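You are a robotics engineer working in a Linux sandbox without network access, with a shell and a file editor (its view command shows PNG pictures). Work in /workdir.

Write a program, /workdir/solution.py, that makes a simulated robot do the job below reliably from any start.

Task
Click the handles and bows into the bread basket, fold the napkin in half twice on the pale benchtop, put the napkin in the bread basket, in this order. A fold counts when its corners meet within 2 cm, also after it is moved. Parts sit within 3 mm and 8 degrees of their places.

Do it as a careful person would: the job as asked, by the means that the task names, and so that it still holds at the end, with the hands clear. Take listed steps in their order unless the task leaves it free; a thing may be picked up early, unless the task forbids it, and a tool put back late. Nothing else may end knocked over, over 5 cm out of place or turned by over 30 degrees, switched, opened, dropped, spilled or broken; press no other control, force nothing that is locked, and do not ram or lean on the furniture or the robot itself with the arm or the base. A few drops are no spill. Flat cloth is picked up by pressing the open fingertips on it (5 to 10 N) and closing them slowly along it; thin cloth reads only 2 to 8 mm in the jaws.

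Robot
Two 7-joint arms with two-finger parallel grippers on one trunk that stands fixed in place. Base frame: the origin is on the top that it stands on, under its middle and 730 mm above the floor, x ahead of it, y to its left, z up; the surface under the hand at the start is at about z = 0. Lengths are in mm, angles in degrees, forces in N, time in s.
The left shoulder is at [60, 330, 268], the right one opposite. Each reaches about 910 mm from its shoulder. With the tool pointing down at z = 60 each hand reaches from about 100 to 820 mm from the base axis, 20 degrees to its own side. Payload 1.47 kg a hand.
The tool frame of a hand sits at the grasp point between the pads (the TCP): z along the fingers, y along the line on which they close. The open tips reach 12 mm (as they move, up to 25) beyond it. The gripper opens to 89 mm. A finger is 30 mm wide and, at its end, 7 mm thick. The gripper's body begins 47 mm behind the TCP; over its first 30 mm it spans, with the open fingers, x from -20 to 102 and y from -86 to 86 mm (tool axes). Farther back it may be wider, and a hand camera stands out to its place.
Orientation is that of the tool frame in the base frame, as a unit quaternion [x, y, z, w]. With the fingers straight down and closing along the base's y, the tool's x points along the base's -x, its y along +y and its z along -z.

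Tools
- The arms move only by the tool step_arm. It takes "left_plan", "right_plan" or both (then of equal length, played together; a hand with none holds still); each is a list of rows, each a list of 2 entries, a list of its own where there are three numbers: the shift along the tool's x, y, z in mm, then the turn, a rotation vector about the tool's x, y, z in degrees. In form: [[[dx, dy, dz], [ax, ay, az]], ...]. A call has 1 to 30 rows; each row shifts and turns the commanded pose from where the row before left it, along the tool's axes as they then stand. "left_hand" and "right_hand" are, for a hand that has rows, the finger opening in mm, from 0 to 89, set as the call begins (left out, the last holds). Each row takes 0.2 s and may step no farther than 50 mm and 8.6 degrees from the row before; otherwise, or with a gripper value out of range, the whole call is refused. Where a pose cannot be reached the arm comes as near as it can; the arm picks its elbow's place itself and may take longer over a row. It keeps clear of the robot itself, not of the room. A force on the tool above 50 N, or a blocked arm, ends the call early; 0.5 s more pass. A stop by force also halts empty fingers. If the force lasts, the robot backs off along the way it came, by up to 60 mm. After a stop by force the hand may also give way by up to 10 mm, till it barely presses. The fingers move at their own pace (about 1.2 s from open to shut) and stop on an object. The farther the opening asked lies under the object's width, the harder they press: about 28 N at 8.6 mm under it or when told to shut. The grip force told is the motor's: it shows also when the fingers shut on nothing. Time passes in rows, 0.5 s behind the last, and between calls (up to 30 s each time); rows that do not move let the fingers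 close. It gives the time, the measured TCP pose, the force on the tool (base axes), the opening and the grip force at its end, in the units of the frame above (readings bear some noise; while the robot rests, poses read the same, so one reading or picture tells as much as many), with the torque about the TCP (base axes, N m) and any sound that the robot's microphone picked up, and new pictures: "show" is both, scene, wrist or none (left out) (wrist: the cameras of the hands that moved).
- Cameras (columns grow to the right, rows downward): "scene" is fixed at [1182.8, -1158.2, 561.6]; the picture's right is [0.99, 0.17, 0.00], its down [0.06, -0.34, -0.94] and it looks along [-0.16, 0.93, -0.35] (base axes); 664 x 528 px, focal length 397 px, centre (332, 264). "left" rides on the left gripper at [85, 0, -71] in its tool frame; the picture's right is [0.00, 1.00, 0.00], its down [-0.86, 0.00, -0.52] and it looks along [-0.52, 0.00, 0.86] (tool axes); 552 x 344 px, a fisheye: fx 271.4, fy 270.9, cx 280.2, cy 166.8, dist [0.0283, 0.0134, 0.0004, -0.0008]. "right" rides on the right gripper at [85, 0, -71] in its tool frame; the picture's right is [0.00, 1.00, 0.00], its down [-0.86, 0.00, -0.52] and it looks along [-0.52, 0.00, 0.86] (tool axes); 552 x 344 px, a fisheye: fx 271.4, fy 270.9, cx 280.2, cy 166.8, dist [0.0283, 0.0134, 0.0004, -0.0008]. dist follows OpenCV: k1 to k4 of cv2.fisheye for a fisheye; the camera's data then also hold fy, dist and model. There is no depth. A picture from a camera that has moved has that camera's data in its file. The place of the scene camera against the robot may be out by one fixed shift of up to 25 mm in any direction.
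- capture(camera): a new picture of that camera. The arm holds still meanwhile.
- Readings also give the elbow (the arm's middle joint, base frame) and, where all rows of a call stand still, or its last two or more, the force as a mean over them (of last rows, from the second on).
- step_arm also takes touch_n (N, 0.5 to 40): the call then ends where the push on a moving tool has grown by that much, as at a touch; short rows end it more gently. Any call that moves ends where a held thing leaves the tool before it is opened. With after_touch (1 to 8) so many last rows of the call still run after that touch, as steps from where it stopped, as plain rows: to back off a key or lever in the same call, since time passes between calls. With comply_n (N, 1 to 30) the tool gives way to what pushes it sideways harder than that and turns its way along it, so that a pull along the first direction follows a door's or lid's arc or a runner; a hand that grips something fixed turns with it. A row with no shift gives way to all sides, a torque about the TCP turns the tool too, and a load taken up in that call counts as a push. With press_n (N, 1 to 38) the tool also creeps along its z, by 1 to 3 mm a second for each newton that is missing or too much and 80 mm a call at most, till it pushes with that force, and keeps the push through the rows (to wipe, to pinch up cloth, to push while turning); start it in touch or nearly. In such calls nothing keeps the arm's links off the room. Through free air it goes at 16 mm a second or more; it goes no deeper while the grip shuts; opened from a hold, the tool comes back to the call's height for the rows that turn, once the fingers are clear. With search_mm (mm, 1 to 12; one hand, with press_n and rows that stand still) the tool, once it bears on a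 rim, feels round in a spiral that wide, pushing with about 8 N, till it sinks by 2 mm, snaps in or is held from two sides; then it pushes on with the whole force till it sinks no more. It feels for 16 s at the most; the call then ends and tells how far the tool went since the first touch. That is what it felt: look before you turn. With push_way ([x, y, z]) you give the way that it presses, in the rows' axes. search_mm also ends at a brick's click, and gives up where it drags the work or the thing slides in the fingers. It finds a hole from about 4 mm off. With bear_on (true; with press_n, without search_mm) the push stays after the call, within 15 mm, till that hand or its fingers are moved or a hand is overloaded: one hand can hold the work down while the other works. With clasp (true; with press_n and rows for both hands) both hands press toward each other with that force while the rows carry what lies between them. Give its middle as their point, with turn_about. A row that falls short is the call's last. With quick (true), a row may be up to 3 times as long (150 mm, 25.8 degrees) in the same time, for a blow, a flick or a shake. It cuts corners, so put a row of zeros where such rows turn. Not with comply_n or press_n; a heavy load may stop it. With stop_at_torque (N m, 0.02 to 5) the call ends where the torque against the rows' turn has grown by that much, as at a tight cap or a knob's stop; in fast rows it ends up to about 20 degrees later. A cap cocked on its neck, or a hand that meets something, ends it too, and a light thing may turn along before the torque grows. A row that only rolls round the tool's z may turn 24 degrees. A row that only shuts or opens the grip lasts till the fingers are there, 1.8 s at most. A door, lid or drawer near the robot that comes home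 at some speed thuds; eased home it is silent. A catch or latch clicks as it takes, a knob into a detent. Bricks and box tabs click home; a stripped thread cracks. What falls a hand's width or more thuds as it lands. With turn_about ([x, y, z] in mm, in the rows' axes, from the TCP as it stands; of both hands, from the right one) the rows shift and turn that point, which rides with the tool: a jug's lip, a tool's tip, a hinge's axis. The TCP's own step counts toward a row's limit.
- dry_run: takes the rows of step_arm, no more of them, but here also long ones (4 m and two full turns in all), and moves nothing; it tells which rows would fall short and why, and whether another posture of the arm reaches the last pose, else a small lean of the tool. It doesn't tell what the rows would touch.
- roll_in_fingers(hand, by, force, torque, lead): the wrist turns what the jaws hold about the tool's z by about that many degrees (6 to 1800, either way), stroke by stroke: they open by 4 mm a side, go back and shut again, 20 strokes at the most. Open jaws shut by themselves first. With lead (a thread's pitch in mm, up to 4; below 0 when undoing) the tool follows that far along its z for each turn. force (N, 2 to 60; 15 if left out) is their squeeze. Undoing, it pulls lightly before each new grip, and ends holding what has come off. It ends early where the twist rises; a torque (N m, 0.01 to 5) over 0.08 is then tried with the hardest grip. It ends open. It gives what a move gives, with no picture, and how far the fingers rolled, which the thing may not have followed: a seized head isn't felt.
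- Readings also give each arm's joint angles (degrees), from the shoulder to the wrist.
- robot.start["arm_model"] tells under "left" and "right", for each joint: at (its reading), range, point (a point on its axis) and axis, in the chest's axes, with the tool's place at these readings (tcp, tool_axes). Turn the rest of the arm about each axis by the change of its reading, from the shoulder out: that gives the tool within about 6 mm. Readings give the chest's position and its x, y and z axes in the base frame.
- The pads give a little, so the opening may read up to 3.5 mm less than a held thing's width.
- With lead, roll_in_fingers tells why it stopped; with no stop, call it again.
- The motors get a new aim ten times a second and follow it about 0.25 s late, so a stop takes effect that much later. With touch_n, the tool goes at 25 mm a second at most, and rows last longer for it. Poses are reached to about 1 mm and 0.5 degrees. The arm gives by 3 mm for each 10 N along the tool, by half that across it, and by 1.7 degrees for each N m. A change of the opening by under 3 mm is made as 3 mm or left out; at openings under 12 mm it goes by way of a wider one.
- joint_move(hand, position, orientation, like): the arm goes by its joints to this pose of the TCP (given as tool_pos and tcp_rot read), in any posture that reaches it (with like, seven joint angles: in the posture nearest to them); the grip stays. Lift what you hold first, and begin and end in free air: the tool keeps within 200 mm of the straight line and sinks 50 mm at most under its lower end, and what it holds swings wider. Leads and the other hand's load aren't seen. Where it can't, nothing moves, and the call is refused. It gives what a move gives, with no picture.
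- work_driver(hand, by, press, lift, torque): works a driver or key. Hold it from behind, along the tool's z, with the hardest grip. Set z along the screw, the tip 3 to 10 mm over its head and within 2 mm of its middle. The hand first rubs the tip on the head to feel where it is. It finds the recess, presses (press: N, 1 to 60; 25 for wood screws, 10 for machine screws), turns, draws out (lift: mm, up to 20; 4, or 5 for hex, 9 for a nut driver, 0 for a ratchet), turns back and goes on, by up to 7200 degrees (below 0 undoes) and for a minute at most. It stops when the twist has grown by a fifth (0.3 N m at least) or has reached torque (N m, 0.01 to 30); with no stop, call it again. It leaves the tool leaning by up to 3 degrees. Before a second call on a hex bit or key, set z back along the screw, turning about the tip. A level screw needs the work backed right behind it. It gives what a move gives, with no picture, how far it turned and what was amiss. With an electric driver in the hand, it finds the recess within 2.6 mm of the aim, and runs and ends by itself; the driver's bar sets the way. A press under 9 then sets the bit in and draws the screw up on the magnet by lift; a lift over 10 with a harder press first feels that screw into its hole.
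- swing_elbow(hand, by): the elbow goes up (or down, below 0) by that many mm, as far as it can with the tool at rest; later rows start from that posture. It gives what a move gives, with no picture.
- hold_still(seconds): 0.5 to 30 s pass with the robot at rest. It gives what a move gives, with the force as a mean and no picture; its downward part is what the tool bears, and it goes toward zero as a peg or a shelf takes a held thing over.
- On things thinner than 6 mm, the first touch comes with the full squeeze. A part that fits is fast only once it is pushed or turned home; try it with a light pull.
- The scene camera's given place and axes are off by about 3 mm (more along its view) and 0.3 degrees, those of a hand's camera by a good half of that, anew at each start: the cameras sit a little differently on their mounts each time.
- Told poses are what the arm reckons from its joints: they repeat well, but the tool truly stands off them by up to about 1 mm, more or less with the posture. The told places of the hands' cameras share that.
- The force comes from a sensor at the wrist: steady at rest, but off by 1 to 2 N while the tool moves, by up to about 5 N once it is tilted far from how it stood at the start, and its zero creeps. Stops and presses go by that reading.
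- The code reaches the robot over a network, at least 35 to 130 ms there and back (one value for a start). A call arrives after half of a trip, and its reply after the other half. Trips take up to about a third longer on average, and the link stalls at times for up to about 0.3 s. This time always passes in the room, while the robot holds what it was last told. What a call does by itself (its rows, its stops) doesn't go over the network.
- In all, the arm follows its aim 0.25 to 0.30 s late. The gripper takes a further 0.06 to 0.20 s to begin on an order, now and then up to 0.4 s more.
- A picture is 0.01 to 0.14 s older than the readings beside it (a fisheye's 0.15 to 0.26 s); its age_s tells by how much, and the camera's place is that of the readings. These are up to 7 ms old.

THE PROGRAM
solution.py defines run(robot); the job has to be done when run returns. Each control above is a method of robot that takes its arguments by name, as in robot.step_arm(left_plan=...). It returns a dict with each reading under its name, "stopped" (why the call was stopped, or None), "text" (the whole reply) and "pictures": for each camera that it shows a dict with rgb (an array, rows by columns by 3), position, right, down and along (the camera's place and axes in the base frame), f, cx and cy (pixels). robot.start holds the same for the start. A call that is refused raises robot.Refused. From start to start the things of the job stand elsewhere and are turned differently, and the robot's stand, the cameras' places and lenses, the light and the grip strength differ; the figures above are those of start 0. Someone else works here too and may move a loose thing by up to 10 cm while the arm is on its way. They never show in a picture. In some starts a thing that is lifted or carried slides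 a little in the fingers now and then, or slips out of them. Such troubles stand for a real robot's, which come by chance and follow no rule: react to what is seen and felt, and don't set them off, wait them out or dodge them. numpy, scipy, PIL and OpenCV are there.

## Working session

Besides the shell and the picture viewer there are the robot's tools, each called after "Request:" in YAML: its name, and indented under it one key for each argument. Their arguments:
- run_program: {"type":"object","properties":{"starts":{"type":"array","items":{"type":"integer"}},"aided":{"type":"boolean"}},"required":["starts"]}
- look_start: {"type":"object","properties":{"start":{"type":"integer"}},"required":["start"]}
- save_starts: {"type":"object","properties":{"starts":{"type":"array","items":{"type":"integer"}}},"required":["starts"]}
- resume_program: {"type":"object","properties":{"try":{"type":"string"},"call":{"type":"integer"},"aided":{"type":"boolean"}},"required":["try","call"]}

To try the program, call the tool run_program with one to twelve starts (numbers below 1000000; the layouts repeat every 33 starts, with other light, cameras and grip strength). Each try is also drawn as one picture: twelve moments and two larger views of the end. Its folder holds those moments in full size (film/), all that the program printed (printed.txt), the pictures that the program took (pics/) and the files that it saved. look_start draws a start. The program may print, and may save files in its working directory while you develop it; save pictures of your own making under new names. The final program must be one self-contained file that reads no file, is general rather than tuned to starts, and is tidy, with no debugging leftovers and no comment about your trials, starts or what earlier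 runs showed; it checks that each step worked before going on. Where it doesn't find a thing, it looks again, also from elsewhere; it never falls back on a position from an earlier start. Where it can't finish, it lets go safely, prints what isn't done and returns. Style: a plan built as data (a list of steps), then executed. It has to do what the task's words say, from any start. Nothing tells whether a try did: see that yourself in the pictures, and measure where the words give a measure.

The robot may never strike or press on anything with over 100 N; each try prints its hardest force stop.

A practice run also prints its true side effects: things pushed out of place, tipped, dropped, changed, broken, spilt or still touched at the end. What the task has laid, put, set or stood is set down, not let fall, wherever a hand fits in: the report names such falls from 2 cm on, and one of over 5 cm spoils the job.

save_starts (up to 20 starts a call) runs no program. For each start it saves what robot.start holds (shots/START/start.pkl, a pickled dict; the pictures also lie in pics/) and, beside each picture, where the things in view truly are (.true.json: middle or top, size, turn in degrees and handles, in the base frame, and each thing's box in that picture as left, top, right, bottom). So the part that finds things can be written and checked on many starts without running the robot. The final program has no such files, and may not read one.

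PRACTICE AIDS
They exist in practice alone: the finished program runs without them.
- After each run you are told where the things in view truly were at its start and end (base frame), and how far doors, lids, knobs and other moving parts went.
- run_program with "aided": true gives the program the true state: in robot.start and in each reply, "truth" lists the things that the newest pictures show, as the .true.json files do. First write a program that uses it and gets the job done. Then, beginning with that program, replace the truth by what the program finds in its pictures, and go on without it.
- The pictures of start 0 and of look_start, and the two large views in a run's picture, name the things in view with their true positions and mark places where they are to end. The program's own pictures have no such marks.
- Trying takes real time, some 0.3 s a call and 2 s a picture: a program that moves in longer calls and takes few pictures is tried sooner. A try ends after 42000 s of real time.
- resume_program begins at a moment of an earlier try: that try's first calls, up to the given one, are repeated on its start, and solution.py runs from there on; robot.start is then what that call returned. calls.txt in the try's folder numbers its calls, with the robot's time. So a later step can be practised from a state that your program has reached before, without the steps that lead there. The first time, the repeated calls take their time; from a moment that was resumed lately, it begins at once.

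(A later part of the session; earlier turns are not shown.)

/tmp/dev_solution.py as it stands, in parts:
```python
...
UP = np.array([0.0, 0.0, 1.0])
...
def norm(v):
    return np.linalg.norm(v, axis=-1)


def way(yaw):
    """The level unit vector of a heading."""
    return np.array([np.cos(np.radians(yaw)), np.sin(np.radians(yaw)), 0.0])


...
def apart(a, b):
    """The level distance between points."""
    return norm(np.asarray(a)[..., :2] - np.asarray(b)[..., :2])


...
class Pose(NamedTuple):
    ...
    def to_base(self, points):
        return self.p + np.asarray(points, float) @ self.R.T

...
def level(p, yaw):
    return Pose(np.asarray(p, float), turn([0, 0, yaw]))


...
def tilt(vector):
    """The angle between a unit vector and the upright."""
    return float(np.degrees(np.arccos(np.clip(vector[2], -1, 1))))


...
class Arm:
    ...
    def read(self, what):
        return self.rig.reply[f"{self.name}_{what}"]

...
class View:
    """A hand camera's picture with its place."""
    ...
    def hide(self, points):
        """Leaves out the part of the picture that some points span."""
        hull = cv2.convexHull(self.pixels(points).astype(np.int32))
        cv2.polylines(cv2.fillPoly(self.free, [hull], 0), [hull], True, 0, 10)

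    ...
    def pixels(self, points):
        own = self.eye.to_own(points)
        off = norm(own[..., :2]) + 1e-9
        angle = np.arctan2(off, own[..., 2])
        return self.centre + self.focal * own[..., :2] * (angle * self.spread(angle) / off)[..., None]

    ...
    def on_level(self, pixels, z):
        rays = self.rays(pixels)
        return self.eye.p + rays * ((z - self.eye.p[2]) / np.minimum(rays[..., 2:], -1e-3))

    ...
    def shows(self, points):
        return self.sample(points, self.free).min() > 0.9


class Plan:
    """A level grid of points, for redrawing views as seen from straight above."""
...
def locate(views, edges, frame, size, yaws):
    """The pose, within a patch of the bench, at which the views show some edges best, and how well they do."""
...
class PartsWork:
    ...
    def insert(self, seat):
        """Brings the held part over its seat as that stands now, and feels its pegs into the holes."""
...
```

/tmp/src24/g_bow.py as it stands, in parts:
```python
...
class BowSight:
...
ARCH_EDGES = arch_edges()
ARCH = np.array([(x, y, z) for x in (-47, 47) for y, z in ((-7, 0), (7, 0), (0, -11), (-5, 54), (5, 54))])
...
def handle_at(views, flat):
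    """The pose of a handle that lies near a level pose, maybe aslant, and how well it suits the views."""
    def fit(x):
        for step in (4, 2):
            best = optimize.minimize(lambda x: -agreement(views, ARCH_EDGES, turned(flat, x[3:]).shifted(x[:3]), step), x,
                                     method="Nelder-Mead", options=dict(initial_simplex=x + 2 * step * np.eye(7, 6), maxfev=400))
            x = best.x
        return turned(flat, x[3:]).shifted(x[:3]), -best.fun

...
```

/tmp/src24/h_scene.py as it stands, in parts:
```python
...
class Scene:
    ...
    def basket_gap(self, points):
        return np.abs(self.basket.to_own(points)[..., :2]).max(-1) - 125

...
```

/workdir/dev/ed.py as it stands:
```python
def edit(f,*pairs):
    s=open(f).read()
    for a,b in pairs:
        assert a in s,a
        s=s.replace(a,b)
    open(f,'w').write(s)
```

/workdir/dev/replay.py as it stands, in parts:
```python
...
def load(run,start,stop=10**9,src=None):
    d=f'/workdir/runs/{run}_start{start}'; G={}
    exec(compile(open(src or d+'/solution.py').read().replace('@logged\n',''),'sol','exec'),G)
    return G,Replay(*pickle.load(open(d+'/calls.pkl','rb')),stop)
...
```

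```bash
cd /workdir && sed -n 40,231p src/h_scene.py; python3 - <<'E'
exec(open('/workdir/dev/off.py').read())
L=pickle.load(open('/workdir/runs/127_start105/log.pkl','rb')); I=[]
for i,l in enumerate(L):
    if 200<l['t']<1000 and l['bench']:
        B=Pose(*l['bench']); v=View(l['pic'],0); p=B.to_base([256,172,24])
        if v.shows(Plan(level(p,0),(80,80),20).points) and norm(v.eye.p-p)<420: I.append(i)
print([(i,round(L[i]['t'])) for i in I]); ims=[]
for i in I[::max(1,len(I)//6)][:6]:
    l=L[i]; B=Pose(*l['bench']); v=View(l['pic'],0); x,y=v.pixels(B.to_base([256,172,24])).astype(int); im=np.pad(l['pic']['rgb'],((90,90),(90,90),(0,0)))[y:y+180,x:x+180,::-1]; ims.append(cv2.resize(im,(250,250)))
cv2.imwrite('/tmp/a.png',np.hstack(ims))
E
```

```text
HANDLE = Kind("handle", [BY_TOP, BY_FOOT, BY_ROPE], ARCH, {HANDLE_REST: 0}, [(-40, 0, 0), (40, 0, 0)], (7, 3.5), 30)
TWINE_BOW = Kind("bow", [BY_LOOPS, BY_STEM], BOW, {66: 0, 78: 0, 90: 1, 100: 10, 180: 30}, [(0, 0, -12)], (3, 5), 50)
PEG_LENGTH = 11


class Seat:
    def __init__(self, name, kind, place):
        self.name, self.kind, self.place = name, kind, place      # place: of its part, in the basket's frame


SEATS = [Seat(f"{name} handle", HANDLE, level([x, 0, RIM_Z], 90)) for name, x in (("left", RIM), ("right", -RIM))] + [
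    Seat(f"{name} bow", TWINE_BOW, level([x, RIM, RIM_Z + 12], 0)) for name, x in (("left", 70), ("middle", 0), ("right", -70))]
RACK = [level([x, 0, 22], 90) for x in (-60, -110)]      # the handles on the board
BOARD_BOXES = [Box(level([0, 0, 4], 0), (130, 60, 4)), Box(level([50, 0, 11], 0), (57, 47, 11)), Box(level([-85, 0, 11], 0), (37, 52, 11))]
BASKET_BOXES = [Box(level([0, 0, 0], 0), (125, 125, 4))] + [
    Box(level(RIM * way(yaw) + RIM_Z / 2 * UP, yaw), (7.5, 125, RIM_Z / 2)) for yaw in (0, 90, 180, 270)]
LOOKOUTS = [(u, depth, 0) for depth in (200, 450) for u in (-340, 340, 0)]      # from these all of the bench is seen
CLOSE_UP = ((-70, -25), (70, -25), (0, 45))                                       # the camera's shifts for a look in depth
SWEEP = ((-70, -55), (70, -55), (70, 55), (-70, 55))


class Scene:
    """Finds things and keeps where they were last seen."""

    def __init__(self, rig):
        self.rig = rig
        self.board = self.basket = self.napkin_at = self.heap = None
        self.rack, self.racked = list(RACK), list(RACK)      # where on the board handles may stand, and where they do
        self.bows, self.filled = [], []                      # the loose bows, and the seats with a part

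    @property
    def yaw(self):
        return heading(self.rig.bench.R[:, 0])

    @property
    def area(self):
        """The frame, on the bench's front edge, of the free part between the basket and the board."""
        bench = self.rig.bench
        along = bench.R[:, 0] * np.sign(bench.R[:, 0] @ (self.basket.p - self.board.p))
        near, far = (self.basket.to_base(BASKET_EDGES[:, :3]) @ along).min(), (self.board.to_base(BOARD_EDGES[:, :3]) @ along).max()
        return bench.shifted((near - np.clip((near - far) / 2, 170, 185) - bench.p @ along) * along)

    def basket_gap(self, points):
        return np.abs(self.basket.to_own(points)[..., :2]).max(-1) - 125

    def mark(self, without=None):
        """Tells the rig what stands on the bench, but for the part at a pose."""
        groups = [(self.board, BOARD_BOXES), (self.basket, BASKET_BOXES)] + [(bow, [TWINE_BOW.box]) for bow in self.bows]
        groups += [(self.board.carrying(place), [HANDLE.box]) for place in self.racked]
        groups += [(self.basket.carrying(seat.place), [seat.kind.box]) for seat in self.filled]
        self.rig.boxes = [Box(frame.carrying(box.pose), box.half) for frame, boxes in groups for box in boxes
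                          if without is None or len(boxes) > 1 or norm(frame.p - without.p) > 10]
        self.rig.boxes += [self.heap] if self.heap else []

    def forget_heap(self):
        self.heap = None
        self.mark()

    def places(self, *first):
        """Where to look for a thing: at these places, then all over the bench."""
        return [at_height(p, 0) for p in first] + list(self.rig.bench.to_base(LOOKOUTS))

    def find_bench(self):
        """Finds the bench's front edge and its ends; if need be, the hands turn their cameras."""
        rig = self.rig
        views = [View(rig.robot.start["pictures"][arm.name], arm.opening) for arm in rig.arms]
        for lean in (-25, 50, 0):
            bench, score = locate(views, BENCH_EDGES, level([450, 0, 0], 90), (1900, 1300), np.arange(-60, 61, 2))
            if score > 0.1:
                rig.bench = bench
                return
            rig.glide_all({arm: [turned(arm.pose, [0, lean, 0])] for arm in rig.arms})
            views += [rig.see(arm) for arm in rig.arms]
        raise Setback("the bench's edge is not in view")

    def survey(self):
        """Finds the bench and what is on it, and how the cameras sit on the hands."""
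        self.find_bench()
        views, middle = [], self.rig.bench.carrying(level([0, 300, 0], 0))
        for row in np.reshape(self.places(), (2, -1, 3)):
            for place in row:
                with contextlib.suppress(Setback):
                    views += self.rig.look(place, 400)
            self.board, board = locate(views, BOARD_EDGES, middle, (1200, 640), np.arange(0, 360, 4))
            self.basket, basket = locate(views, BASKET_EDGES, middle, (1200, 640), np.arange(-45, 45, 3))
            if min(board, basket) > 0.35:
                break
        self.napkin_at = middle.p
        with contextlib.suppress(Setback):
            pose, size = Cloth(views, middle, (1200, 640), 2).rectangle(self.yaw)
            self.napkin_at, self.heap = pose.p, Box(pose, (*size / 2, 40))
        self.mark()
        self.find_board()
        views = self.find_basket()
        self.basket = max((turned(self.basket, [0, 0, yaw]) for yaw in (0, 90, 180, 270)),
                          key=lambda pose: sum(dark_spot(views, p)[1] for p in pose.to_base(HOLES)))
        self.mark()
        for arm in sorted(self.rig.arms, key=lambda arm: arm.parked):
            views = []
            for yaw, distance in ((0, 240), (120, 330), (240, 280)):
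                with contextlib.suppress(Setback):
                    views += self.rig.look(at_height(self.basket.p, RIM_Z), distance, arms=[arm], yaws=range(yaw, yaw + 90, 30))
            arm.mount = true_mount(views, self.basket)

    def check_found(self):
        if self.basket_gap(self.board.p) < 50:
            raise Setback("the basket and the board are not told apart")

    def find(self, name, edges, last, turns, distance, **how):
        """The pose of a thing and a view from right above it."""
        places = self.places(last.p)
        while places and len(places) < 12:
            place = places.pop(0)
            with contextlib.suppress(Setback):
                views = self.rig.look(place, distance, **how)
                pose, score = locate(views, edges, Pose(place, last.R), (700, 700), turns)
                if score > 0.35 and apart(pose.p, place) < 50:
                    return pose, views
                places[:0] = [pose.p] if score > 0.35 else []
            distance = 340
        raise Setback(f"the {name} is nowhere to be seen")

    def find_board(self, **how):
        self.board, views = self.find("handle board", BOARD_EDGES, self.board, np.arange(0, 360, 4), 270, **how)
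        self.mark()
        return views

    def find_basket(self, **how):
        self.basket, views = self.find("basket", BASKET_EDGES, self.basket, np.arange(-45, 45, 3), 330, shifts=((0, -40), (0, 60)), **how)
        self.mark()
        return views

    def find_seat(self, seat, arm, yaw):
        """Finds the basket and then, from close by, where exactly a seat's holes are."""
        try:
            self.find_basket(arms=[arm])
        except Setback:
            self.find_basket()
        holes = self.basket.to_base(seat.place.to_base(seat.kind.pegs))
        with contextlib.suppress(Setback):
            views = self.rig.look(holes.mean(0), 210, arms=[arm], yaws=yaw + np.array([0, -30, 30, -60, 60]))
            spots, depths = zip(*(dark_spot(views, p) for p in holes))
            if min(depths) > DARK:
                self.basket = self.basket.shifted(np.mean(spots - holes, 0))

    def find_racked(self, **how):
        """Finds the board; a handle stands in its rack where no hole is seen empty. Of holes out of view nothing new is known."""
        views = self.find_board(**how)
        depths = [max(dark_spot(views, p)[1] for p in self.board.carrying(place).to_base(HANDLE.pegs)) for place in self.rack]
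        self.racked = [place for place, depth in zip(self.rack, depths)
                       if depth < 0.4 and (depth > 0 or any(place is known for known in self.racked))]
        self.mark()

    def fallen_handle_near(self, place, distance, reach, least):
        views = self.rig.look(place, distance, SWEEP if distance > 250 else CLOSE_UP)
        for view, seat in itertools.product(views, self.filled):
            view.hide(self.basket.carrying(seat.place).to_base(seat.kind.shape))
        guesses = [locate([view], ARCH_EDGES, level(place, 0), (2 * reach, 2 * reach), np.arange(0, 360, 10))[0] for view in views]
        handle, score = max((handle_at(views, guess) for guess in guesses), key=lambda found: found[1])
        if score < least:
            raise Setback("no handle lies there")
        return handle

    def find_fallen_handle(self, *first):
        """It is plain to see on the bench and in the basket, but faint on the board's wood."""
        plain = [(place, 280, 0.4) for place in self.places(*first, self.board.p, self.basket.p)]
        for place, reach, least in plain + [(self.board.p, 140, 0.2)]:
            with contextlib.suppress(Setback):
                handle = self.fallen_handle_near(place, 310, reach, least)
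                return self.fallen_handle_near(at_height(handle.p, 0), 230, 80, least)
        raise Setback("the fallen handle is nowhere to be seen")

    def look_at_bows(self, place, distance):
        """Brings the loose bows round a place up to date; gives the bows, loose or not, that are close to it."""
        views = self.rig.look(place, distance, SWEEP if distance > 250 else CLOSE_UP)
        seen = [bow for bow in bows_in(views) if apart(bow.p, place) < 0.7 * distance]
        seated = [self.basket.to_base(seat.place.p) for seat in self.filled]
        self.bows = [bow for bow in self.bows if apart(bow.p, place) > 0.25 * distance and all(apart(bow.p, new.p) > 20 for new in seen)]
        self.bows += [bow for bow in seen if all(norm(bow.p - p) > 30 for p in seated)]
        self.mark()
        return [bow for bow in seen if apart(bow.p, place) < 60]

    def find_bows(self, *first):
        """Looks round till it knows of a loose bow."""
        for place in self.places(*first, self.board.to_base([60, 0, 0]), self.basket.p):
            if not self.bows:
                with contextlib.suppress(Setback):
                    self.look_at_bows(place, 320)
        if not self.bows:
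            raise Setback("no loose bow is to be seen")


[(23, 210), (24, 212), (25, 219), (26, 220), (36, 255), (38, 259), (39, 260), (46, 287), (47, 288), (50, 307), (51, 309), (73, 400), (74, 402), (75, 404), (84, 442), (85, 444), (92, 469), (93, 471), (97, 490), (98, 492), (120, 590), (122, 594), (123, 596), (132, 636), (133, 638), (140, 675), (143, 682), (171, 823), (172, 825), (184, 875), (185, 878), (186, 880), (192, 914), (193, 916), (194, 918), (195, 929), (196, 932)]
```

View /tmp/a.png

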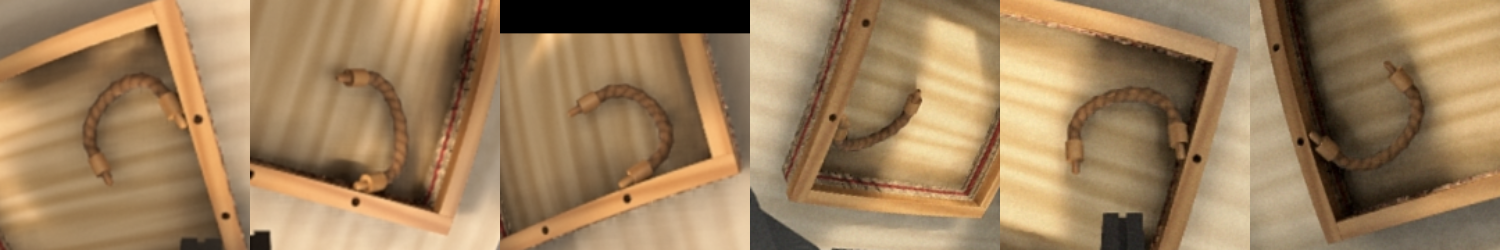

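```bash
cd /workdir && cat src/f_things.py; sed -n 1,39p src/h_scene.py; grep -n "def handle_at" -A32 src/g_bow.py; python3 - <<'E'
exec(open('/workdir/dev/off.py').read())
L=pickle.load(open('/workdir/runs/127_start105/log.pkl','rb')); L=[l for l in L if 200<l['t']<1000]; pickle.dump(L,open('/tmp/h105.pkl','wb'))
print([t for t in L[2]['truth'] if t['name'] in('rope handle',)])
E
```

```text
# ---------------------------------------------------------------- seeing bench, board and basket

def outline(x0, x1, y0, y1, z, warmer, brighter):
    """Points on a level rectangle: place, inward normal, and how warmth and brightness rise toward the inside."""
    xs, ys = (np.linspace(a + 4, b - 4, int((b - a) / 5)) for a, b in ((x0, x1), (y0, y1)))
    return np.array([(x, y, z, 0, n, 0, warmer, brighter) for y, n in ((y0, 1), (y1, -1)) for x in xs]
                    + [(x, y, z, n, 0, 0, warmer, brighter) for x, n in ((x0, 1), (x1, -1)) for y in ys])


RIM, RIM_Z = 117.5, 46     # from the basket's middle to the middle of its rim, and the rim's height
DARK = 0.25                # how much darker than the rim an empty hole is at least
BENCH_EDGES = outline(-615, 615, 0, BENCH_DEPTH, 0, 1, 0.3)
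BENCH_EDGES = BENCH_EDGES[BENCH_EDGES[:, 1] < 450]
BOARD_EDGES = np.vstack([outline(-130, 130, -60, 60, 7, 0.8, -0.5), outline(-7, 107, -47, 47, 22, 0.3, 1),
                         outline(-122, -48, -52, 52, 22, 0.2, 0.6)])
BASKET_EDGES = np.vstack([outline(-125, 125, -125, 125, RIM_Z, 1, 0), outline(-110, 110, -110, 110, RIM_Z, 0, -0.5)])
HOLES = np.array([(x, y, RIM_Z) for x in (-RIM, RIM) for y in (-40, 40)] + [(x, RIM, RIM_Z) for x in (-70, 0, 70)])


def agreement(views, edges, pose, reach):
    """How well the views show some edges at a pose, from -1 to 1; what no view shows counts nothing."""
    total = weight = 0
    for view in views:
        points = pose.to_base([edges[:, :3] + reach * edges[:, 3:6], edges[:, :3] - reach * edges[:, 3:6]])
        inside, outside = view.sample(points, view.tones)
        seen = view.sample(points, view.free).min(0)
        total, weight = total + seen * (np.tanh((inside - outside) / 0.2) * edges[:, 6:]).sum(1), weight + seen
    return (total / np.maximum(weight, 1)).sum() / np.abs(edges[:, 6:]).sum()


def locate(views, edges, frame, size, yaws):
    """The pose, within a patch of the bench, at which the views show some edges best, and how well they do."""
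    plan = Plan(frame.lifted_to(edges[:, 2].mean()), size, 4)
    slopes, weight = 0, 0
    for view in views:
        seen = plan.grow(view.sample(plan.points, view.free) > 0.99, -12)[..., None]
        down, across = np.gradient(blur(view.sample(plan.points, view.tones), 1.2), axis=(0, 1))
        slopes, weight = slopes + seen * np.tanh(np.dstack([across, down]) / 0.06), weight + seen
    reach = int(norm(edges[:, :2]).max() / plan.cell) + 2
    slopes = np.pad(slopes / np.maximum(weight, 1), [(reach, reach)] * 2 + [(0, 0)]).astype(np.float32)
    matches = []
    for yaw in yaws:
        R, model = turn([0, 0, yaw]), np.zeros((2 * reach + 1, 2 * reach + 1, 4), np.float32)
        column, row = (edges[:, :3] @ R.T / plan.cell + reach).round().astype(int).T[:2]
        np.add.at(model, (row, column), ((edges[:, 3:6] @ R.T)[:, :2, None] * edges[:, None, 6:]).reshape(-1, 4))
        matches.append((*cv2.minMaxLoc(cv2.matchTemplate(slopes, model, cv2.TM_CCORR))[1::2], yaw))
    _, at, yaw = max(matches)
    return refine(views, edges, level(plan.place(at), yaw + heading(frame.R[:, 0])))


def refine(views, edges, pose):
    x = np.r_[pose.p[:2], heading(pose.R[:, 0])]
    for step in (5, 1.5):
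        x = optimize.minimize(lambda x: -agreement(views, edges, level([*x[:2], 0], x[2]), step), x, method="Nelder-Mead",
                              options=dict(initial_simplex=x + step * np.eye(4, 3) * [1, 1, 0.4], xatol=0.03)).x
    pose = level([*x[:2], 0], x[2])
    return pose, agreement(views, edges, pose, 3)


def dark_spot(views, p):
    """The darkest small spot near a point of the basket's rim, and how much darker it is than the rim round it."""
    plan = Plan(level(p, 0), (24, 24), 0.25)
    images = [view.sample(plan.points, view.tones)[..., 1] for view in views if view.sample(plan.points, view.free).min() > 0.99]
    if not images:
        return p, 0
    image = np.mean(images, 0)
    depth = np.where(apart(plan.points, p) < 3.5, blur(image, 14) - blur(image, 6), -1)
    return plan.points[np.unravel_index(depth.argmax(), depth.shape)], depth.max()


def true_mount(views, basket):
    """Where a camera sits against its told place, from views of the basket's holes from several sides."""
    sightings = []
    for view in views:
        spots = [dark_spot([view], p) for p in refine([view], BASKET_EDGES, basket)[0].to_base(HOLES)]
        sightings += [(view, hole, view.rays(view.pixels(p)) @ view.eye.R) for hole, (p, depth) in zip(HOLES, spots) if depth > DARK]

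    def misses(x):
        mount, pose = Pose(x[:3], turn(x[3:6])), basket.carrying(level([x[6], x[7], 0], x[8]))
        own = [(view.eye.carrying(mount).to_own(pose.to_base(hole)), ray) for view, hole, ray in sightings]
        return np.r_[np.ravel([np.cross(p, ray) for p, ray in own]) / 0.7, x[:3] / 1.5, x[3:6] / 0.25, x[6:] / 20]

    x = optimize.least_squares(misses, np.zeros(9), loss="soft_l1").x
    return Pose(x[:3], turn(x[3:6]))


# ---------------------------------------------------------------- the scene

class Grip(NamedTuple):
    """A way to hold a part, in the part's frame."""
    point: tuple          # where the fingers take it
    turns: list           # that take x to a line on which they may close, with their costs
    most_roll: int        # how far the hand may be rolled about that line against the pegs
    width: float          # the jaws read up to a quarter less
    opening: float        # with which they come and go
    face: np.ndarray      # points round the grip on which a pad may bear
    holds: list           # where the point may lie on the pads: off their middle and back from their tips
    under: float = np.inf      # the height that the fingertips have to stay under


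class Kind(NamedTuple):
    name: str
    grips: list           # the best first
    shape: np.ndarray     # points on its outside
    rests: dict           # the tilts at which it may be let go on the bench, with their costs
    pegs: list            # where they begin
    doubt: tuple          # how far they may be off when it is held: along the rim and across it
    dabs: int             # how often their holes are felt for before it is taken anew

    @property
    def box(self):
        return Box(level((self.shape.max(0) + self.shape.min(0)) / 2, 0), np.ptp(self.shape, axis=0) / 2)


FIRM = 4      # the cost of a grip that just bears setting a part in
STALK = np.outer((-4, -2, 0, 2, 4), UP)
BY_TOP = Grip((0, 0, 48.5), [(turn([angle, 0, 0]) @ turn([0, 0, 90]), abs(angle) / 10) for angle in (0, 20, -20)], 40,
              11, 34, np.zeros((1, 3)), [(0, 14)])
BY_FOOT = Grip((40, 0, 12), [(np.eye(3), 0)], 120, 14, 30, STALK, [(0, 6), (10.5, 3.7), (-10.5, 3.7), (0, 3)])
BY_ROPE = Grip((0, 0, 48.5), [(turn([0, 90, 0]), FIRM)], 180, 11, 40, np.zeros((1, 3)), [(0, 10), (0, 5), (0, 2)])
BY_SIDES = Grip((0, 0, 0), [(turn([0, 0, 90]), 0)], 40, 18, 50, STALK, [(0, 9)])
BY_LOOPS = Grip((0, 0, 0), [(np.eye(3), 0)], 180, BOW_LENGTH, 58, np.array([(0, y, z) for y in range(-9, 10, 2) for z in (-3, -1, 1, 3)]),
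                list(itertools.product((0, 6, -6, 11, -11, 15, -15), (8, 6.5, 5, 3.5, 2, 0, -2))))
BY_STEM = Grip((0, 0, -8), [(turn([0, 0, angle]), FIRM) for angle in range(0, 180, 30)], 180, 12, 24, STALK,
               list(itertools.product((0, 12, -12), (8, 5, 2, 0))), under=-4.5)
125:def handle_at(views, flat):
126-    """The pose of a handle that lies near a level pose, maybe aslant, and how well it suits the views."""
127-    def fit(x):
128-        for step in (4, 2):
129-            best = optimize.minimize(lambda x: -agreement(views, ARCH_EDGES, turned(flat, x[3:]).shifted(x[:3]), step), x,
130-                                     method="Nelder-Mead", options=dict(initial_simplex=x + 2 * step * np.eye(7, 6), maxfev=400))
131-            x = best.x
132-        return turned(flat, x[3:]).shifted(x[:3]), -best.fun
133-
134-    pose, score = max((fit(np.array([0, 0, z, 0, 0, 0])) for z in (0, 12, 24)), key=lambda found: found[1])
135-    handle = settled(pose.carrying(ON_ITS_SIDE), HANDLE_REST)
136-    sunk = max(0, -handle.to_base(ARCH)[:, 2].min())
137-    return handle.lifted_to(7.5) if lies_flat(handle) else handle.shifted(sunk * UP), score
138-
139-
140-def swung(handle, angle):
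141-    return handle.carrying(level([40, 0, 0], angle)).carrying(level([-40, 0, 0], 0))
142-
143-
144-def swing_of(view, handle):
145-    """How far a handle has swung from a pose about the foot that it is held by; zero unless the view shows it clearly."""
146-    scores = {angle: agreement([view], ARCH_EDGES, swung(handle, angle).carrying(ON_ITS_SIDE.inverse()), 1.5) for angle in range(-40, 41)}
147-    angle = max(scores, key=scores.get)
148-    return angle if abs(angle) > 3 and scores[angle] > max(0.18, scores[0] + 0.1) else 0
149-
150-
[{'name': 'rope handle', 'centre': [103.0, 183.0, 68.0], 'size': [14.0, 94.0, 65.0], 'yaw': 135.0, 'tilt': 0, 'foot_top_z': [35.0, 100.0]}, {'name': 'rope handle', 'centre': [263.0, 91.0, 24.0], 'size': [14.0, 94.0, 65.0], 'yaw': -95.0, 'tilt': 117, 'foot_top_z': [-4.0, 52.0]}]
```

```bash
cd /workdir && sed -n 100,124p src/g_bow.py; cat > /tmp/h1.py <<'E'
exec(open('/workdir/dev/off.py').read()); import time
L=pickle.load(open('/tmp/h105.pkl','rb')); G=[]; 
for l in L:
    if G and l['t']-G[-1][-1]['t']<4.6 and len(G[-1])<4: G[-1].append(l)
    else: G.append([l])
T=np.array([263,91,24.]); seat=level([103,183,46],135+90)
for g in G:
    V=[View(l['pic'],0,Pose(*l['mount'])) for l in g]; place=np.mean([v.on_level(v.centre,0) for v in V],0)
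    if apart(place,T)>260 or len(g)<3: continue
    for v in V: v.hide(seat.to_base(ARCH))
    t0=time.process_time(); gs=[locate([v],ARCH_EDGES,level(place,0),(560,560),np.arange(0,360,10)) for v in V]; t1=time.process_time()
    cen=lambda P:P.to_base(ARCH_EDGES[:,:3].mean(0))
    hs=[handle_at(V,p) for p,s in gs]
    print(round(g[0]['t']),'off%.0f'%apart(place,T),[(round(apart(cen(p),T)),round(float(s),2),round(norm(h.to_base([0,0,22])-T)),round(tilt(h.R[:,2])),round(float(k),2)) for (p,s),(h,k) in zip(gs,hs)],'cpu %.1f %.1f'%(t1-t0,time.process_time()-t1))
E
python3 /tmp/h1.py | sed 's/, /,/g'
```

```text
    for pose, match in sorted(fits, key=lambda fit: -fit[1]):
        if match > 230 and all(norm(pose.p - bow.p) > 35 for bow in found):
            found.append(settled(pose, 0, 66, 90, 180))
    return found


def arch_edges():
    """The edges of a handle that lies with its top toward y."""
    rope = [((40, 34.5, 0) * way(angle) + (0, -8, 7), unit((34.5, 40, 0) * way(angle)), 5.3) for angle in range(3, 180, 6)]
    feet = [((x, y, 7), way(0), radius) for x in (-40, 40) for y, radius in ((-10, 7), (-14, 7), (-18, 7), (-26, 3.5), (-30, 3.5))]
    ends = [((x, -33, 7), way(90), 0) for x in (-41, -39, 39, 41)]
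    return np.array([(*p + side * radius * normal, *-side * normal, 1, -0.5 * (radius == 5.3))
                     for p, normal, radius in rope + feet + ends for side in ((1, -1) if radius else (-1,))])


ARCH_EDGES = arch_edges()
ARCH = np.array([(x, y, z) for x in (-47, 47) for y, z in ((-7, 0), (7, 0), (0, -11), (-5, 54), (5, 54))])
HANDLE_REST = 93      # the tilt at which a handle lies
ON_ITS_SIDE = Pose(np.array([0, -22, 7]), turn([-90, 0, 0]))      # a handle, in the frame of its edges


def lies_flat(handle):
    return handle.p[2] < 10 and abs(tilt(handle.R[:, 2]) - HANDLE_REST) < 0.1


207 off22 [(25,0.27,23,86,0.29),(7,0.45,15,93,0.39),(8,0.27,8,107,0.4),(23,0.19,21,85,0.34)] cpu 0.6 2.6
219 off73 [(23,0.38,24,80,0.31),(6,0.23,9,97,0.31),(29,0.35,26,82,0.31)] cpu 0.5 1.4
255 off24 [(95,0.22,83,94,0.22),(165,0.26,152,93,0.11),(21,0.36,17,99,0.31),(66,0.34,60,85,0.22)] cpu 0.6 2.3
283 off17 [(5,0.36,9,99,0.36),(169,0.27,153,82,0.16),(19,0.41,20,112,0.34),(64,0.4,57,83,0.28)] cpu 0.6 2.5
303 off221 [(459,0.29,464,82,0.28),(16,0.33,20,85,0.25),(4,0.3,16,78,0.25),(7,0.32,12,84,0.25)] cpu 0.6 2.4
398 off87 [(22,0.38,22,72,0.33),(10,0.41,7,87,0.36),(3,0.37,3,117,0.37),(24,0.35,22,70,0.33)] cpu 0.7 2.7
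442 off152 [(30,0.14,26,81,0.32),(12,0.37,10,87,0.33),(179,0.31,160,74,0.2),(22,0.33,26,83,0.31)] cpu 0.7 2.8
469 off161 [(9,0.3,6,114,0.36),(63,0.33,58,93,0.2),(61,0.19,63,86,0.17),(165,0.25,161,93,0.17)] cpu 0.6 2.6
488 off239 [(14,0.34,22,82,0.23),(14,0.37,14,79,0.26),(470,0.28,459,87,0.24),(11,0.29,17,75,0.24)] cpu 0.7 2.6
590 off79 [(8,0.4,11,86,0.31),(146,0.18,131,93,0.2),(4,0.28,4,119,0.36),(19,0.36,19,74,0.31)] cpu 0.7 2.5
636 off122 [(22,0.35,26,83,0.3),(6,0.42,5,100,0.37),(2,0.37,2,111,0.38),(53,0.06,45,69,0.17)] cpu 0.7 2.5
675 off118 [(10,0.38,11,96,0.35),(7,0.44,9,93,0.36),(9,0.33,10,102,0.35),(54,0.28,48,87,0.21)] cpu 0.7 2.6
691 off186 [(158,0.17,152,107,0.17),(453,0.18,455,73,0.27),(158,0.17,147,83,0.18),(15,0.26,20,86,0.31)] cpu 0.7 2.4
823 off131 [(46,0.36,43,93,0.23),(7,0.32,14,86,0.35),(81,0.24,79,93,0.19),(19,0.23,13,93,0.28)] cpu 0.7 2.6
873 off51 [(137,0.28,133,77,0.24),(70,0.33,65,80,0.18),(8,0.33,8,113,0.36),(10,0.35,10,102,0.37)] cpu 0.6 2.5
912 off79 [(143,0.27,137,76,0.21),(58,0.27,48,82,0.24),(4,0.37,12,93,0.37),(12,0.39,11,112,0.37)] cpu 0.7 2.7
```

```bash
cd /workdir && cat > /tmp/e1.py <<'E'
import sys; sys.path.insert(0,'/workdir/dev')
from ed import edit
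edit('src/g_bow.py',('''    pose, score = max((fit(np.array([0, 0, z, 0, 0, 0])) for z in (0, 12, 24)), key=lambda found: found[1])
''','''    starts = [np.r_[z * UP, 0, 0, 0] for z in (0, 12, 24)] + [np.r_[16 * UP, 25 * way(yaw)] for yaw in range(0, 360, 60)]
    pose, score = max(map(fit, starts), key=lambda found: found[1])
'''))
edit('src/h_scene.py',('''        if score < least:
''','''        if score < (0.3 if self.basket_gap(handle.p) < 0 else least):
'''),('''"""It is plain to see on the bench and in the basket, but faint on the board's wood."""''','''"""It is plain to see on the bench, less so in the basket, and faint on the board's wood."""'''))
E
python3 /tmp/e1.py; sed -i 's/zip(gs,hs)\]/sorted(zip(gs,hs),key=lambda x:-x[1][1])[:1]]/' /tmp/h1.py; timeout 200 python3 /tmp/h1.py | sed 's/, /,/g' & sed -n '1,/^NAPKIN/p' runs/127_start106/log.txt | cut -c1-150 | sed 's/; the comm.*//' | tail -52; wait
```

```text
setback (click in the left handle): the handle has swung in the fingers
   !! joint_move 339.6 stopped (right hand): the held thing left the tool
   sw the right arm was held up: stopped (right hand): the held thing left the tool
setback (click in the left handle): the handle has slipped
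    approach l14 short -78.9 t52
   laid []
  391 take top r l20 hold [0,12] o 9.0  firm
    approach l20 short 8.9 t0
   dabs 418 2 [0.2,0.2,9.1] [-1.6,0.2,1.6] o 10.9 basket [0.3,0.3]y-0.2
   pressed 25 423 True dz -0.5
done: click in the left handle
   fallen 230 t93(93) d[0.3,-0.5,0.4] y-1 at[149,48,12]
  473 take foot r l-3 hold [-1,5] o 12.2 t93(93) d[0.3,-0.5,0.4] y-1 at[149,48,12] 
    approach l-3 short -1.4 t93
   laid [-120,330]
   fallen 230 t93(93) d[0.6,0.2,0.6] y-0 at[426,-263,7]
  538 take foot l l-43 hold [-10,2] o 11.5 t93(93) d[0.6,0.2,0.6] y-0 at[426,-263,7] firm
   !! joint_move 545.2 stopped (left hand): the held thing left the tool
   sw the left arm was held up: stopped (left hand): the held thing left the tool
setback (click in the right handle): the handle has slipped
    approach l-20 short -78.5 t65
   laid []
   fallen 230 t93(93) d[-0.2,0.8,0.6] y-0 at[338,216,7]
  624 take foot r l7 hold [0,2] o 12.2 t93(93) d[-0.2,0.8,0.6] y-0 at[338,216,7] 
    approach l7 short -0.6 t93
   laid [-120,330]
   fallen 230 t93(93) d[-0.5,0.3,0.6] y0 at[389,-280,7]
  689 take foot l l-43 hold [-11,2] o 11.5 t93(93) d[-0.5,0.3,0.6] y0 at[389,-280,7] firm
    approach l50 short 8.7 t0
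   dabs 773 22 [-0.4,0.4,7.9] [1.0,-0.5,8.6] [0.1,-0.4,8.2] [-1.3,-2.7,6.2] [-1.8,-2.5,2.8] o 14.1 basket [1.6,-1.3]y-0.4
    approach l0 short 5.2 
setback (click in the right handle): the right handle has not clicked
  817 take top l l-0 hold [-1,13] o 10.9  firm
    approach l0 short 7.6 t0
   dabs 836 1 [-0.6,-0.6,0.8] o 10.9 basket [0.0,-1.5]y-0.3
   pressed 25 840 True dz -7.6
done: click in the right handle
   see []
   !! step_arm 891.9 stopped in row 4 (right hand): the held thing left the tool
  892 take loops r l-22 hold [-11,5] o 0.0 t51(53) d[0.6,0.3,2.1] y-0 firm
setback (click in the left bow): the bow has slipped
  925 take loops r l-40 hold [-11,4] o 38.4 t90(90) d[0.1,0.7,0.3] y0 firm
   measure [-0.4,1.2,-0.5] t89(90) d[-0.3,-0.1,0.3] y-1 firm
   !! joint_move 937.8 stopped (right hand): the held thing left the tool
   sw the right arm was held up: stopped (right hand): the held thing left the tool
setback (click in the left bow): the bow has slipped
  972 take loops r l10 hold [-6,7] o 38.4 t90(90) d[0.2,1.7,1.0] y-0 
   measure [-0.5,-0.5,0.0] t89(90) d[0.5,1.2,1.1] y-2 
    approach l-4 short -0.4 t78
   laid [-440,370]
PARTS TIMEOUT
NAPKIN 1000.3 [[563,147,0],[96,613,0],[11,0,0],[315,216,0]]
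207 off22 [(7,0.45,4,113,0.4)] cpu 0.7 8.2
219 off73 [(23,0.38,24,80,0.31)] cpu 0.5 4.9
255 off24 [(21,0.36,16,96,0.31)] cpu 0.7 7.8
283 off17 [(5,0.36,6,118,0.36)] cpu 0.7 8.1
303 off221 [(459,0.29,456,73,0.3)] cpu 0.7 7.4
398 off87 [(3,0.37,3,117,0.37)] cpu 0.7 8.4
442 off152 [(12,0.37,10,87,0.33)] cpu 0.7 8.1
469 off161 [(9,0.3,6,114,0.36)] cpu 0.6 7.7
488 off239 [(14,0.37,14,79,0.26)] cpu 0.7 7.8
590 off79 [(4,0.28,4,119,0.36)] cpu 0.6 8.2
636 off122 [(6,0.42,1,112,0.38)] cpu 0.7 8.1
675 off118 [(7,0.44,4,120,0.39)] cpu 0.7 8.4
691 off186 [(15,0.26,20,86,0.31)] cpu 0.7 7.5
823 off131 [(7,0.32,8,114,0.36)] cpu 0.7 8.1
873 off51 [(10,0.35,4,110,0.38)] cpu 0.7 8.1
912 off79 [(4,0.37,5,107,0.4)] cpu 0.7 8.2
```

```bash
cd /workdir && sed -n 300,456p src/k_parts.py
```

```text
            at, dip = dab(spot)
            off = norm(SPOTS - at)
            if rig.snapped or dip >= 5 and min(borne) - 1.5 < at[1] < max(borne) + 1.5:
                return
            if dip < 5:
                odds *= 0.05 + np.exp(-(dip - 1.6 * np.maximum(0, 1.9 - off)) ** 2 / 0.7)
                odds *= 1 - 0.7 * (np.minimum(off, norm(SPOTS - spot)) < 0.7)
                borne += [at[1]] * int(dip < 0.7)
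            elif dab(at + [5, 0])[1] < 3:
                odds *= 0.002 + np.exp(-off ** 2)
                borne.append(at[1])
            else:                                                        # past the rim's edge
                odds *= 0.002 + (np.sign(at[1]) * (at[1] - SPOTS[:, 1]) > 7)
        self.firm = False
        raise Setback(f"the {seat.name} does not go into its holes")

    def press(self, arm, *pushes):
        """Pushes down till something clicks, giving way sideways so that it can't jam, and eases off again."""
        rig, down, height = self.rig, (-UP @ arm.pose.R).tolist(), arm.pose.p[2]
        for push in pushes:
            if not rig.snapped and arm.pose.p[2] > height - 10:
                rig.wait(arm, 10, press_n=push, comply_n=2, push_way=down)
        rig.wait(arm, 5, press_n=2, comply_n=1, push_way=down)

    def straighten(self, bow):
        """Shuts the fingers on the sides of a bow that stands in its hole, which turns it into line; tells whether a hand could."""
        self.scene.mark(without=bow)
        options = cheapest((awkwardness(BY_SIDES, pose, self.rig.boxes) + self.strain(arm, pose), arm, pose)
                           for cost, pose in grip_poses(BY_SIDES, bow) if cost < FIRM for arm in self.rig.arms)
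        for _, arm, pose in options[:1]:
            if self.approach(arm, pose, -pose.R[:, 2], opening=BY_SIDES.opening) < 4:
                self.rig.wait(arm, 3, opening=BY_SIDES.width - 4)
            self.arm, self.grip = arm, BY_SIDES
            self.release()
        return bool(options)

    def line_up(self, seat):
        """Makes sure that a bow stands straight in its hole, for once clicked it can't be turned; else it counts as loose."""
        scene = self.scene
        for allowed in (2, MOST_SKEW, MOST_SKEW):
            scene.find_basket()
            part = scene.basket.carrying(seat.place)
            skew = min((abs(wrap(heading(bow.R[:, 0]) - heading(part.R[:, 0]), 180)) for bow in scene.look_at_bows(part.p, 200)
                        if norm(bow.p - part.p) < 6 and tilt(bow.R[:, 2]) < 25), default=90)
            if skew < allowed or skew > 35 or not self.straighten(part):
                break
        if skew >= MOST_SKEW:
            scene.filled.remove(seat)
            self.laid = [part.p]
            raise Setback(f"the {seat.name} does not stand in line")

    def press_home(self, seat):
        """Presses on a part that stands loosely in its seat, with the shut fingertips."""
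        scene, rig = self.scene, self.rig
        if seat.kind is TWINE_BOW:
            self.line_up(seat)
        else:
            scene.find_basket()
        part = scene.basket.carrying(seat.place)
        scene.mark(without=part)
        for arm, pose in self.fingertip_poses(part.p + seat.kind.shape[:, 2].max() * UP, heading(part.R[:, 0]))[:1]:
            short = self.approach(arm, pose, UP, beyond=6, opening=0)
            if -4 < short < (2.5 if seat.kind is HANDLE else 8):
                self.press(arm, 22, 38, 38)
            rig.rise(arm)
        if seat.kind is HANDLE and not rig.snapped:
            scene.filled.remove(seat)
            self.leave_standing(part)

    def leave_standing(self, handle):
        self.laid, self.standing = [handle.p], [handle]

    # ---- steps

    def fetch_handle(self, seat):
        scene = self.scene
        if self.standing:
            self.take([self.standing.pop()], seat, wider=40)
            self.laid = []
            return
        if not self.laid:
            scene.find_racked(arms=[self.plan(scene.board.carrying((scene.racked or RACK)[0]), seat)[2] or self.rig.arms[0]])
        if scene.racked and not self.laid:
            try:
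                self.take([scene.board.carrying(scene.racked[0])], seat)
            except Setback:
                self.misses += 1
                if self.misses % 3 == 0:      # what hides its holes is no standing handle
                    scene.rack = [place for place in scene.rack if place is not scene.racked[0]]
                raise
            scene.racked.pop(0)
        else:
            places, racked, self.laid = self.laid + self.rig.losses[:3], scene.racked, []
            scene.racked = list(scene.rack)      # unless it is found elsewhere
            handle = scene.find_fallen_handle(*places)
            scene.racked = racked
            handle = self.take(both_ways(handle), seat)
            self.firm &= lies_flat(handle)      # only then is it seen well enough
            self.rig.losses.clear()

    def fetch_bow(self, seat):
        scene = self.scene
        if not self.laid:
            scene.find_bows(*self.rig.losses[:3])
            self.laid = [min(scene.bows, key=lambda bow: self.plan(bow, seat)[0]).p]
        near = [bow for bow in scene.look_at_bows(self.laid.pop(), 200) if any(bow is loose for loose in scene.bows)]
        bow = self.take(near, seat)
        scene.bows = [other for other in scene.bows if other is not bow]

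    def set_in(self, seat):
        """A part is set down and taken anew till it is held in a grip in which it can go into its seat."""
        for _ in range(5):
            if not self.holds():
                (self.fetch_handle if seat.kind is HANDLE else self.fetch_bow)(seat)
                self.scene.mark()
                self.measure()
            if self.seat_pose(seat) is not None:
                break
            self.slants.append(tilt(self.held.R[:, 2]))
            self.lay(self.stages(seat))
        else:
            raise Setback(f"no grip is found for the {seat.name}")
        self.insert(seat)
        self.slants = []
        if self.grip is BY_TOP:
            self.press(self.arm, 25)
        self.release()
        self.scene.filled.append(seat)

    def click_in(self, seat):
        if seat not in self.scene.filled:
            self.set_in(seat)
        if not self.rig.snapped:
            self.press_home(seat)
        self.scene.mark()

    def check_clicked(self, seat):
        if not self.rig.snapped:
            raise Setback(f"the {seat.name} has not clicked")

    def let_go(self):
        """Sets down whatever is between the fingers, and takes the hands up."""
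        if self.arm is not None and (self.arm.opening > 2 or self.kind is HANDLE):      # a handle may hang on a finger
            self.lay()
        self.arm = None
        for arm in self.rig.arms:
            arm.hang = 0
            self.rig.rise(arm)

    def recover(self):
        """Goes on with a part that is still held well; else frees the hand and notes where the part went."""
        if self.holds():
            self.rig.rise(self.arm)
        else:
            self.let_go()
```

```bash
cd /workdir && cat > /tmp/e1.py <<'E'
import sys; sys.path.insert(0,'/workdir/dev')
from ed import edit
edit('src/g_bow.py',('''    starts = [np.r_[z * UP, 0, 0, 0] for z in (0, 12, 24)] + [np.r_[16 * UP, 25 * way(yaw)] for yaw in range(0, 360, 60)]
    pose, score = max(map(fit, starts), key=lambda found: found[1])
''','''    fits = [fit(np.r_[z * UP, 0, 0, 0]) for z in (0, 12, 24)]
    if 0.25 < max(score for _, score in fits) < 0.45:
        fits += [fit(np.r_[16 * UP, 25 * way(yaw)]) for yaw in range(0, 360, 60)]
    pose, score = max(fits, key=lambda found: found[1])
'''))
E
python3 /tmp/e1.py; python3 /tmp/calls.py 129 151 324 408 q | cut -c1-330 | sed 's/step_arm //; s/ F\[[^]]*\]//g' | head -24; python3 /tmp/calls.py 129 121 325 348 q | cut -c1-330 | sed 's/step_arm //; s/ F\[[^]]*\]//g' | tail -4
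```

```text
192 328.0 joint_move {} r[-1107.9,261.1,280.0] lean0 yaw109.8 o0.0 q[-68,23,-3,78,1,79,-1] 
193 331.0 joint_move {} l[122.4,14.4,189.5] lean0 yaw-178.9 o34.0 q[-8,-2,6,125,0,56,-1] 
195 332.2 {} l[121.6,14.5,150.1] lean0 yaw-178.9 o34.0 q[-8,2,6,129,0,50,-1] 
196 336.1 joint_move {} r[-80.6,187.2,149.9] lean0 yaw1.1 o0.0 q[61,19,-1,106,0,55,-121] 
198 339.2 {left_hand: 44.0,right_hand: 44.0} l[52.4,26.1,106.4] lean0 yaw-179.0 o44.0 q[-70,23,78,132,-31,48,31] r[-15.0,175.4,103.1] lean1 yaw0.8 o43.5 q[61,35,1,89,0,57,-119] stopped in row 5 (left hand): the arm was blocked (arm near the other 
199 340.0 {left_hand: 44.0,right_hand: 44.0} l[54.1,25.8,106.7] lean0 yaw-178.9 o44.0 q[-70,23,79,132,-31,48,31] r[-14.5,173.6,106.8] lean0 yaw0.8 o43.5 q[61,34,1,89,0,57,-119] 
200 344.5 {touch_n: 4} l[25.3,32.9,25.9] lean0 yaw-178.8 o44.0 q[-49,30,58,133,-44,38,43] r[16.1,168.9,25.6] lean0 yaw0.8 o43.5 q[61,47,2,82,-2,51,-117] stopped in row 20 (left hand): the force on the tool changed by as muc
201 345.9 {press_n: 20} l[23.7,29.1,24.7] lean1 yaw-179.0 o45.9 q[-48,31,57,132,-45,38,44] r[20.8,166.2,24.9] lean1 yaw0.7 o44.8 q[62,48,2,81,-2,50,-117] 
202 351.7 {left_hand: 0.0,right_hand: 0.0,press_n: 20} l[24.4,27.7,26.8] lean0 yaw-179.2 o9.7 q[-48,31,57,132,-44,38,43] r[20.6,164.1,26.4] lean1 yaw0.8 o6.5 q[61,47,2,82,-2,49,-117] 
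203 354.0 {} l[24.5,33.0,29.9] lean0 yaw-179.0 o9.7 q[-49,30,59,133,-42,39,42] r[17.4,167.1,26.3] lean1 yaw0.7 o2.7 q[61,47,2,82,-2,50,-117] 
204 355.8 {left_hand: 34.0,right_hand: 34.0} l[24.6,33.0,29.8] lean0 yaw-179.0 o33.5 q[-49,30,59,133,-42,39,42] r[17.2,166.8,26.6] lean1 yaw0.6 o33.5 q[61,47,2,82,-2,50,-116] 
205 357.5 {} l[24.9,32.3,75.1] lean0 yaw-179.0 o33.5 q[-62,31,74,132,-42,47,42] r[16.3,168.5,68.3] lean0 yaw1.3 o33.5 q[61,43,3,82,-2,55,-117] 
206 359.5 {left_hand: 0.0,right_hand: 0.0} l[111.3,102.3,44.8] lean0 yaw-178.9 o0.0 q[-90,26,84,148,-45,38,33] r[-72.7,99.2,45.1] lean0 yaw1.3 o0.0 q[51,38,3,95,-2,48,-127] 
207 361.3 {touch_n: 4} l[112.6,102.2,26.1] lean0 yaw-178.9 o0.0 q[-82,26,75,148,-48,35,35] r[-71.8,98.6,26.2] lean0 yaw1.3 o0.0 q[50,40,3,94,-2,46,-127] stopped in row 6 (left hand): the force on the tool changed by as much
208 362.7 {press_n: 4} l[112.1,101.8,25.9] lean0 yaw-178.8 o0.0 q[-82,26,75,148,-48,35,35] r[-71.7,98.5,26.1] lean0 yaw1.3 o0.0 q[50,40,3,95,-2,45,-127] 
209 364.2 {press_n: 4} l[145.2,102.8,25.8] lean0 yaw-179.0 o0.0 q[-87,26,75,148,-48,35,30] r[-103.6,98.5,26.1] lean0 yaw1.2 o0.0 q[48,36,3,102,-2,42,-129] 
210 365.8 {} l[146.3,103.9,149.2] lean0 yaw-178.9 o0.0 q[-117,36,114,144,-38,59,25] r[-108.0,99.1,147.3] lean0 yaw1.2 o0.0 q[46,24,5,98,-2,58,-129] 
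211 369.2 joint_move {} l[676.9,309.4,280.6] lean0 yaw-105.2 o0.0 q[-74,23,-2,78,1,79,-1] 
212 372.6 joint_move {} r[-1.2,182.0,236.5] lean18 yaw-120.1 o0.0 q[66,16,-3,101,0,45,4] 
213 373.6 {right_hand: 0.0} r[-1.5,182.2,236.4] lean18 yaw-119.9 o0.0 q[66,16,-2,102,0,45,4] 
215 375.3 {right_hand: 0.0} r[-60.6,78.4,235.8] lean18 yaw-119.9 o0.0 q[55,17,-4,100,5,46,-12] 
217 377.0 joint_move {} r[65.5,169.2,236.1] lean18 yaw-120.1 o0.0 q[66,29,-1,82,-1,51,6] 
218 377.9 {right_hand: 0.0} r[65.1,169.0,236.0] lean18 yaw-120.1 o0.0 q[66,29,-1,82,-1,51,6] 
220 379.6 {right_hand: 0.0} r[5.8,64.2,236.4] lean18 yaw-119.5 o0.0 q[55,29,-1,82,3,51,-8] 
186 339.9 {left_hand: 44.0,right_hand: 44.0} l[7.1,31.6,44.6] lean0 yaw-179.4 o44.0 q[-56,38,70,131,-52,48,49] r[6.0,166.1,45.1] lean0 yaw0.5 o44.4 q[61,45,2,83,-1,52,-118] 
187 340.8 {left_hand: 44.0,right_hand: 44.0} l[7.1,31.5,44.6] lean0 yaw-179.4 o44.0 q[-56,38,70,131,-52,48,49] r[6.0,165.9,45.1] lean0 yaw0.5 o44.4 q[61,45,2,83,-1,52,-118] 
188 342.6 {touch_n: 4} l[6.5,31.7,25.5] lean0 yaw-179.4 o44.4 q[-54,39,66,130,-54,45,50] r[4.9,165.1,25.3] lean0 yaw0.5 o44.4 q[62,47,0,83,0,51,-118] stopped in row 6 (left hand): the force on the tool changed by as much
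189 344.7 {press_n: 20} l[4.9,27.9,24.2] lean0 yaw-179.5 o46.4 q[-53,40,65,130,-54,45,51] r[9.0,163.3,22.5] lean1 yaw0.8 o46.1 q[62,47,0,82,0,49,-118] 
```

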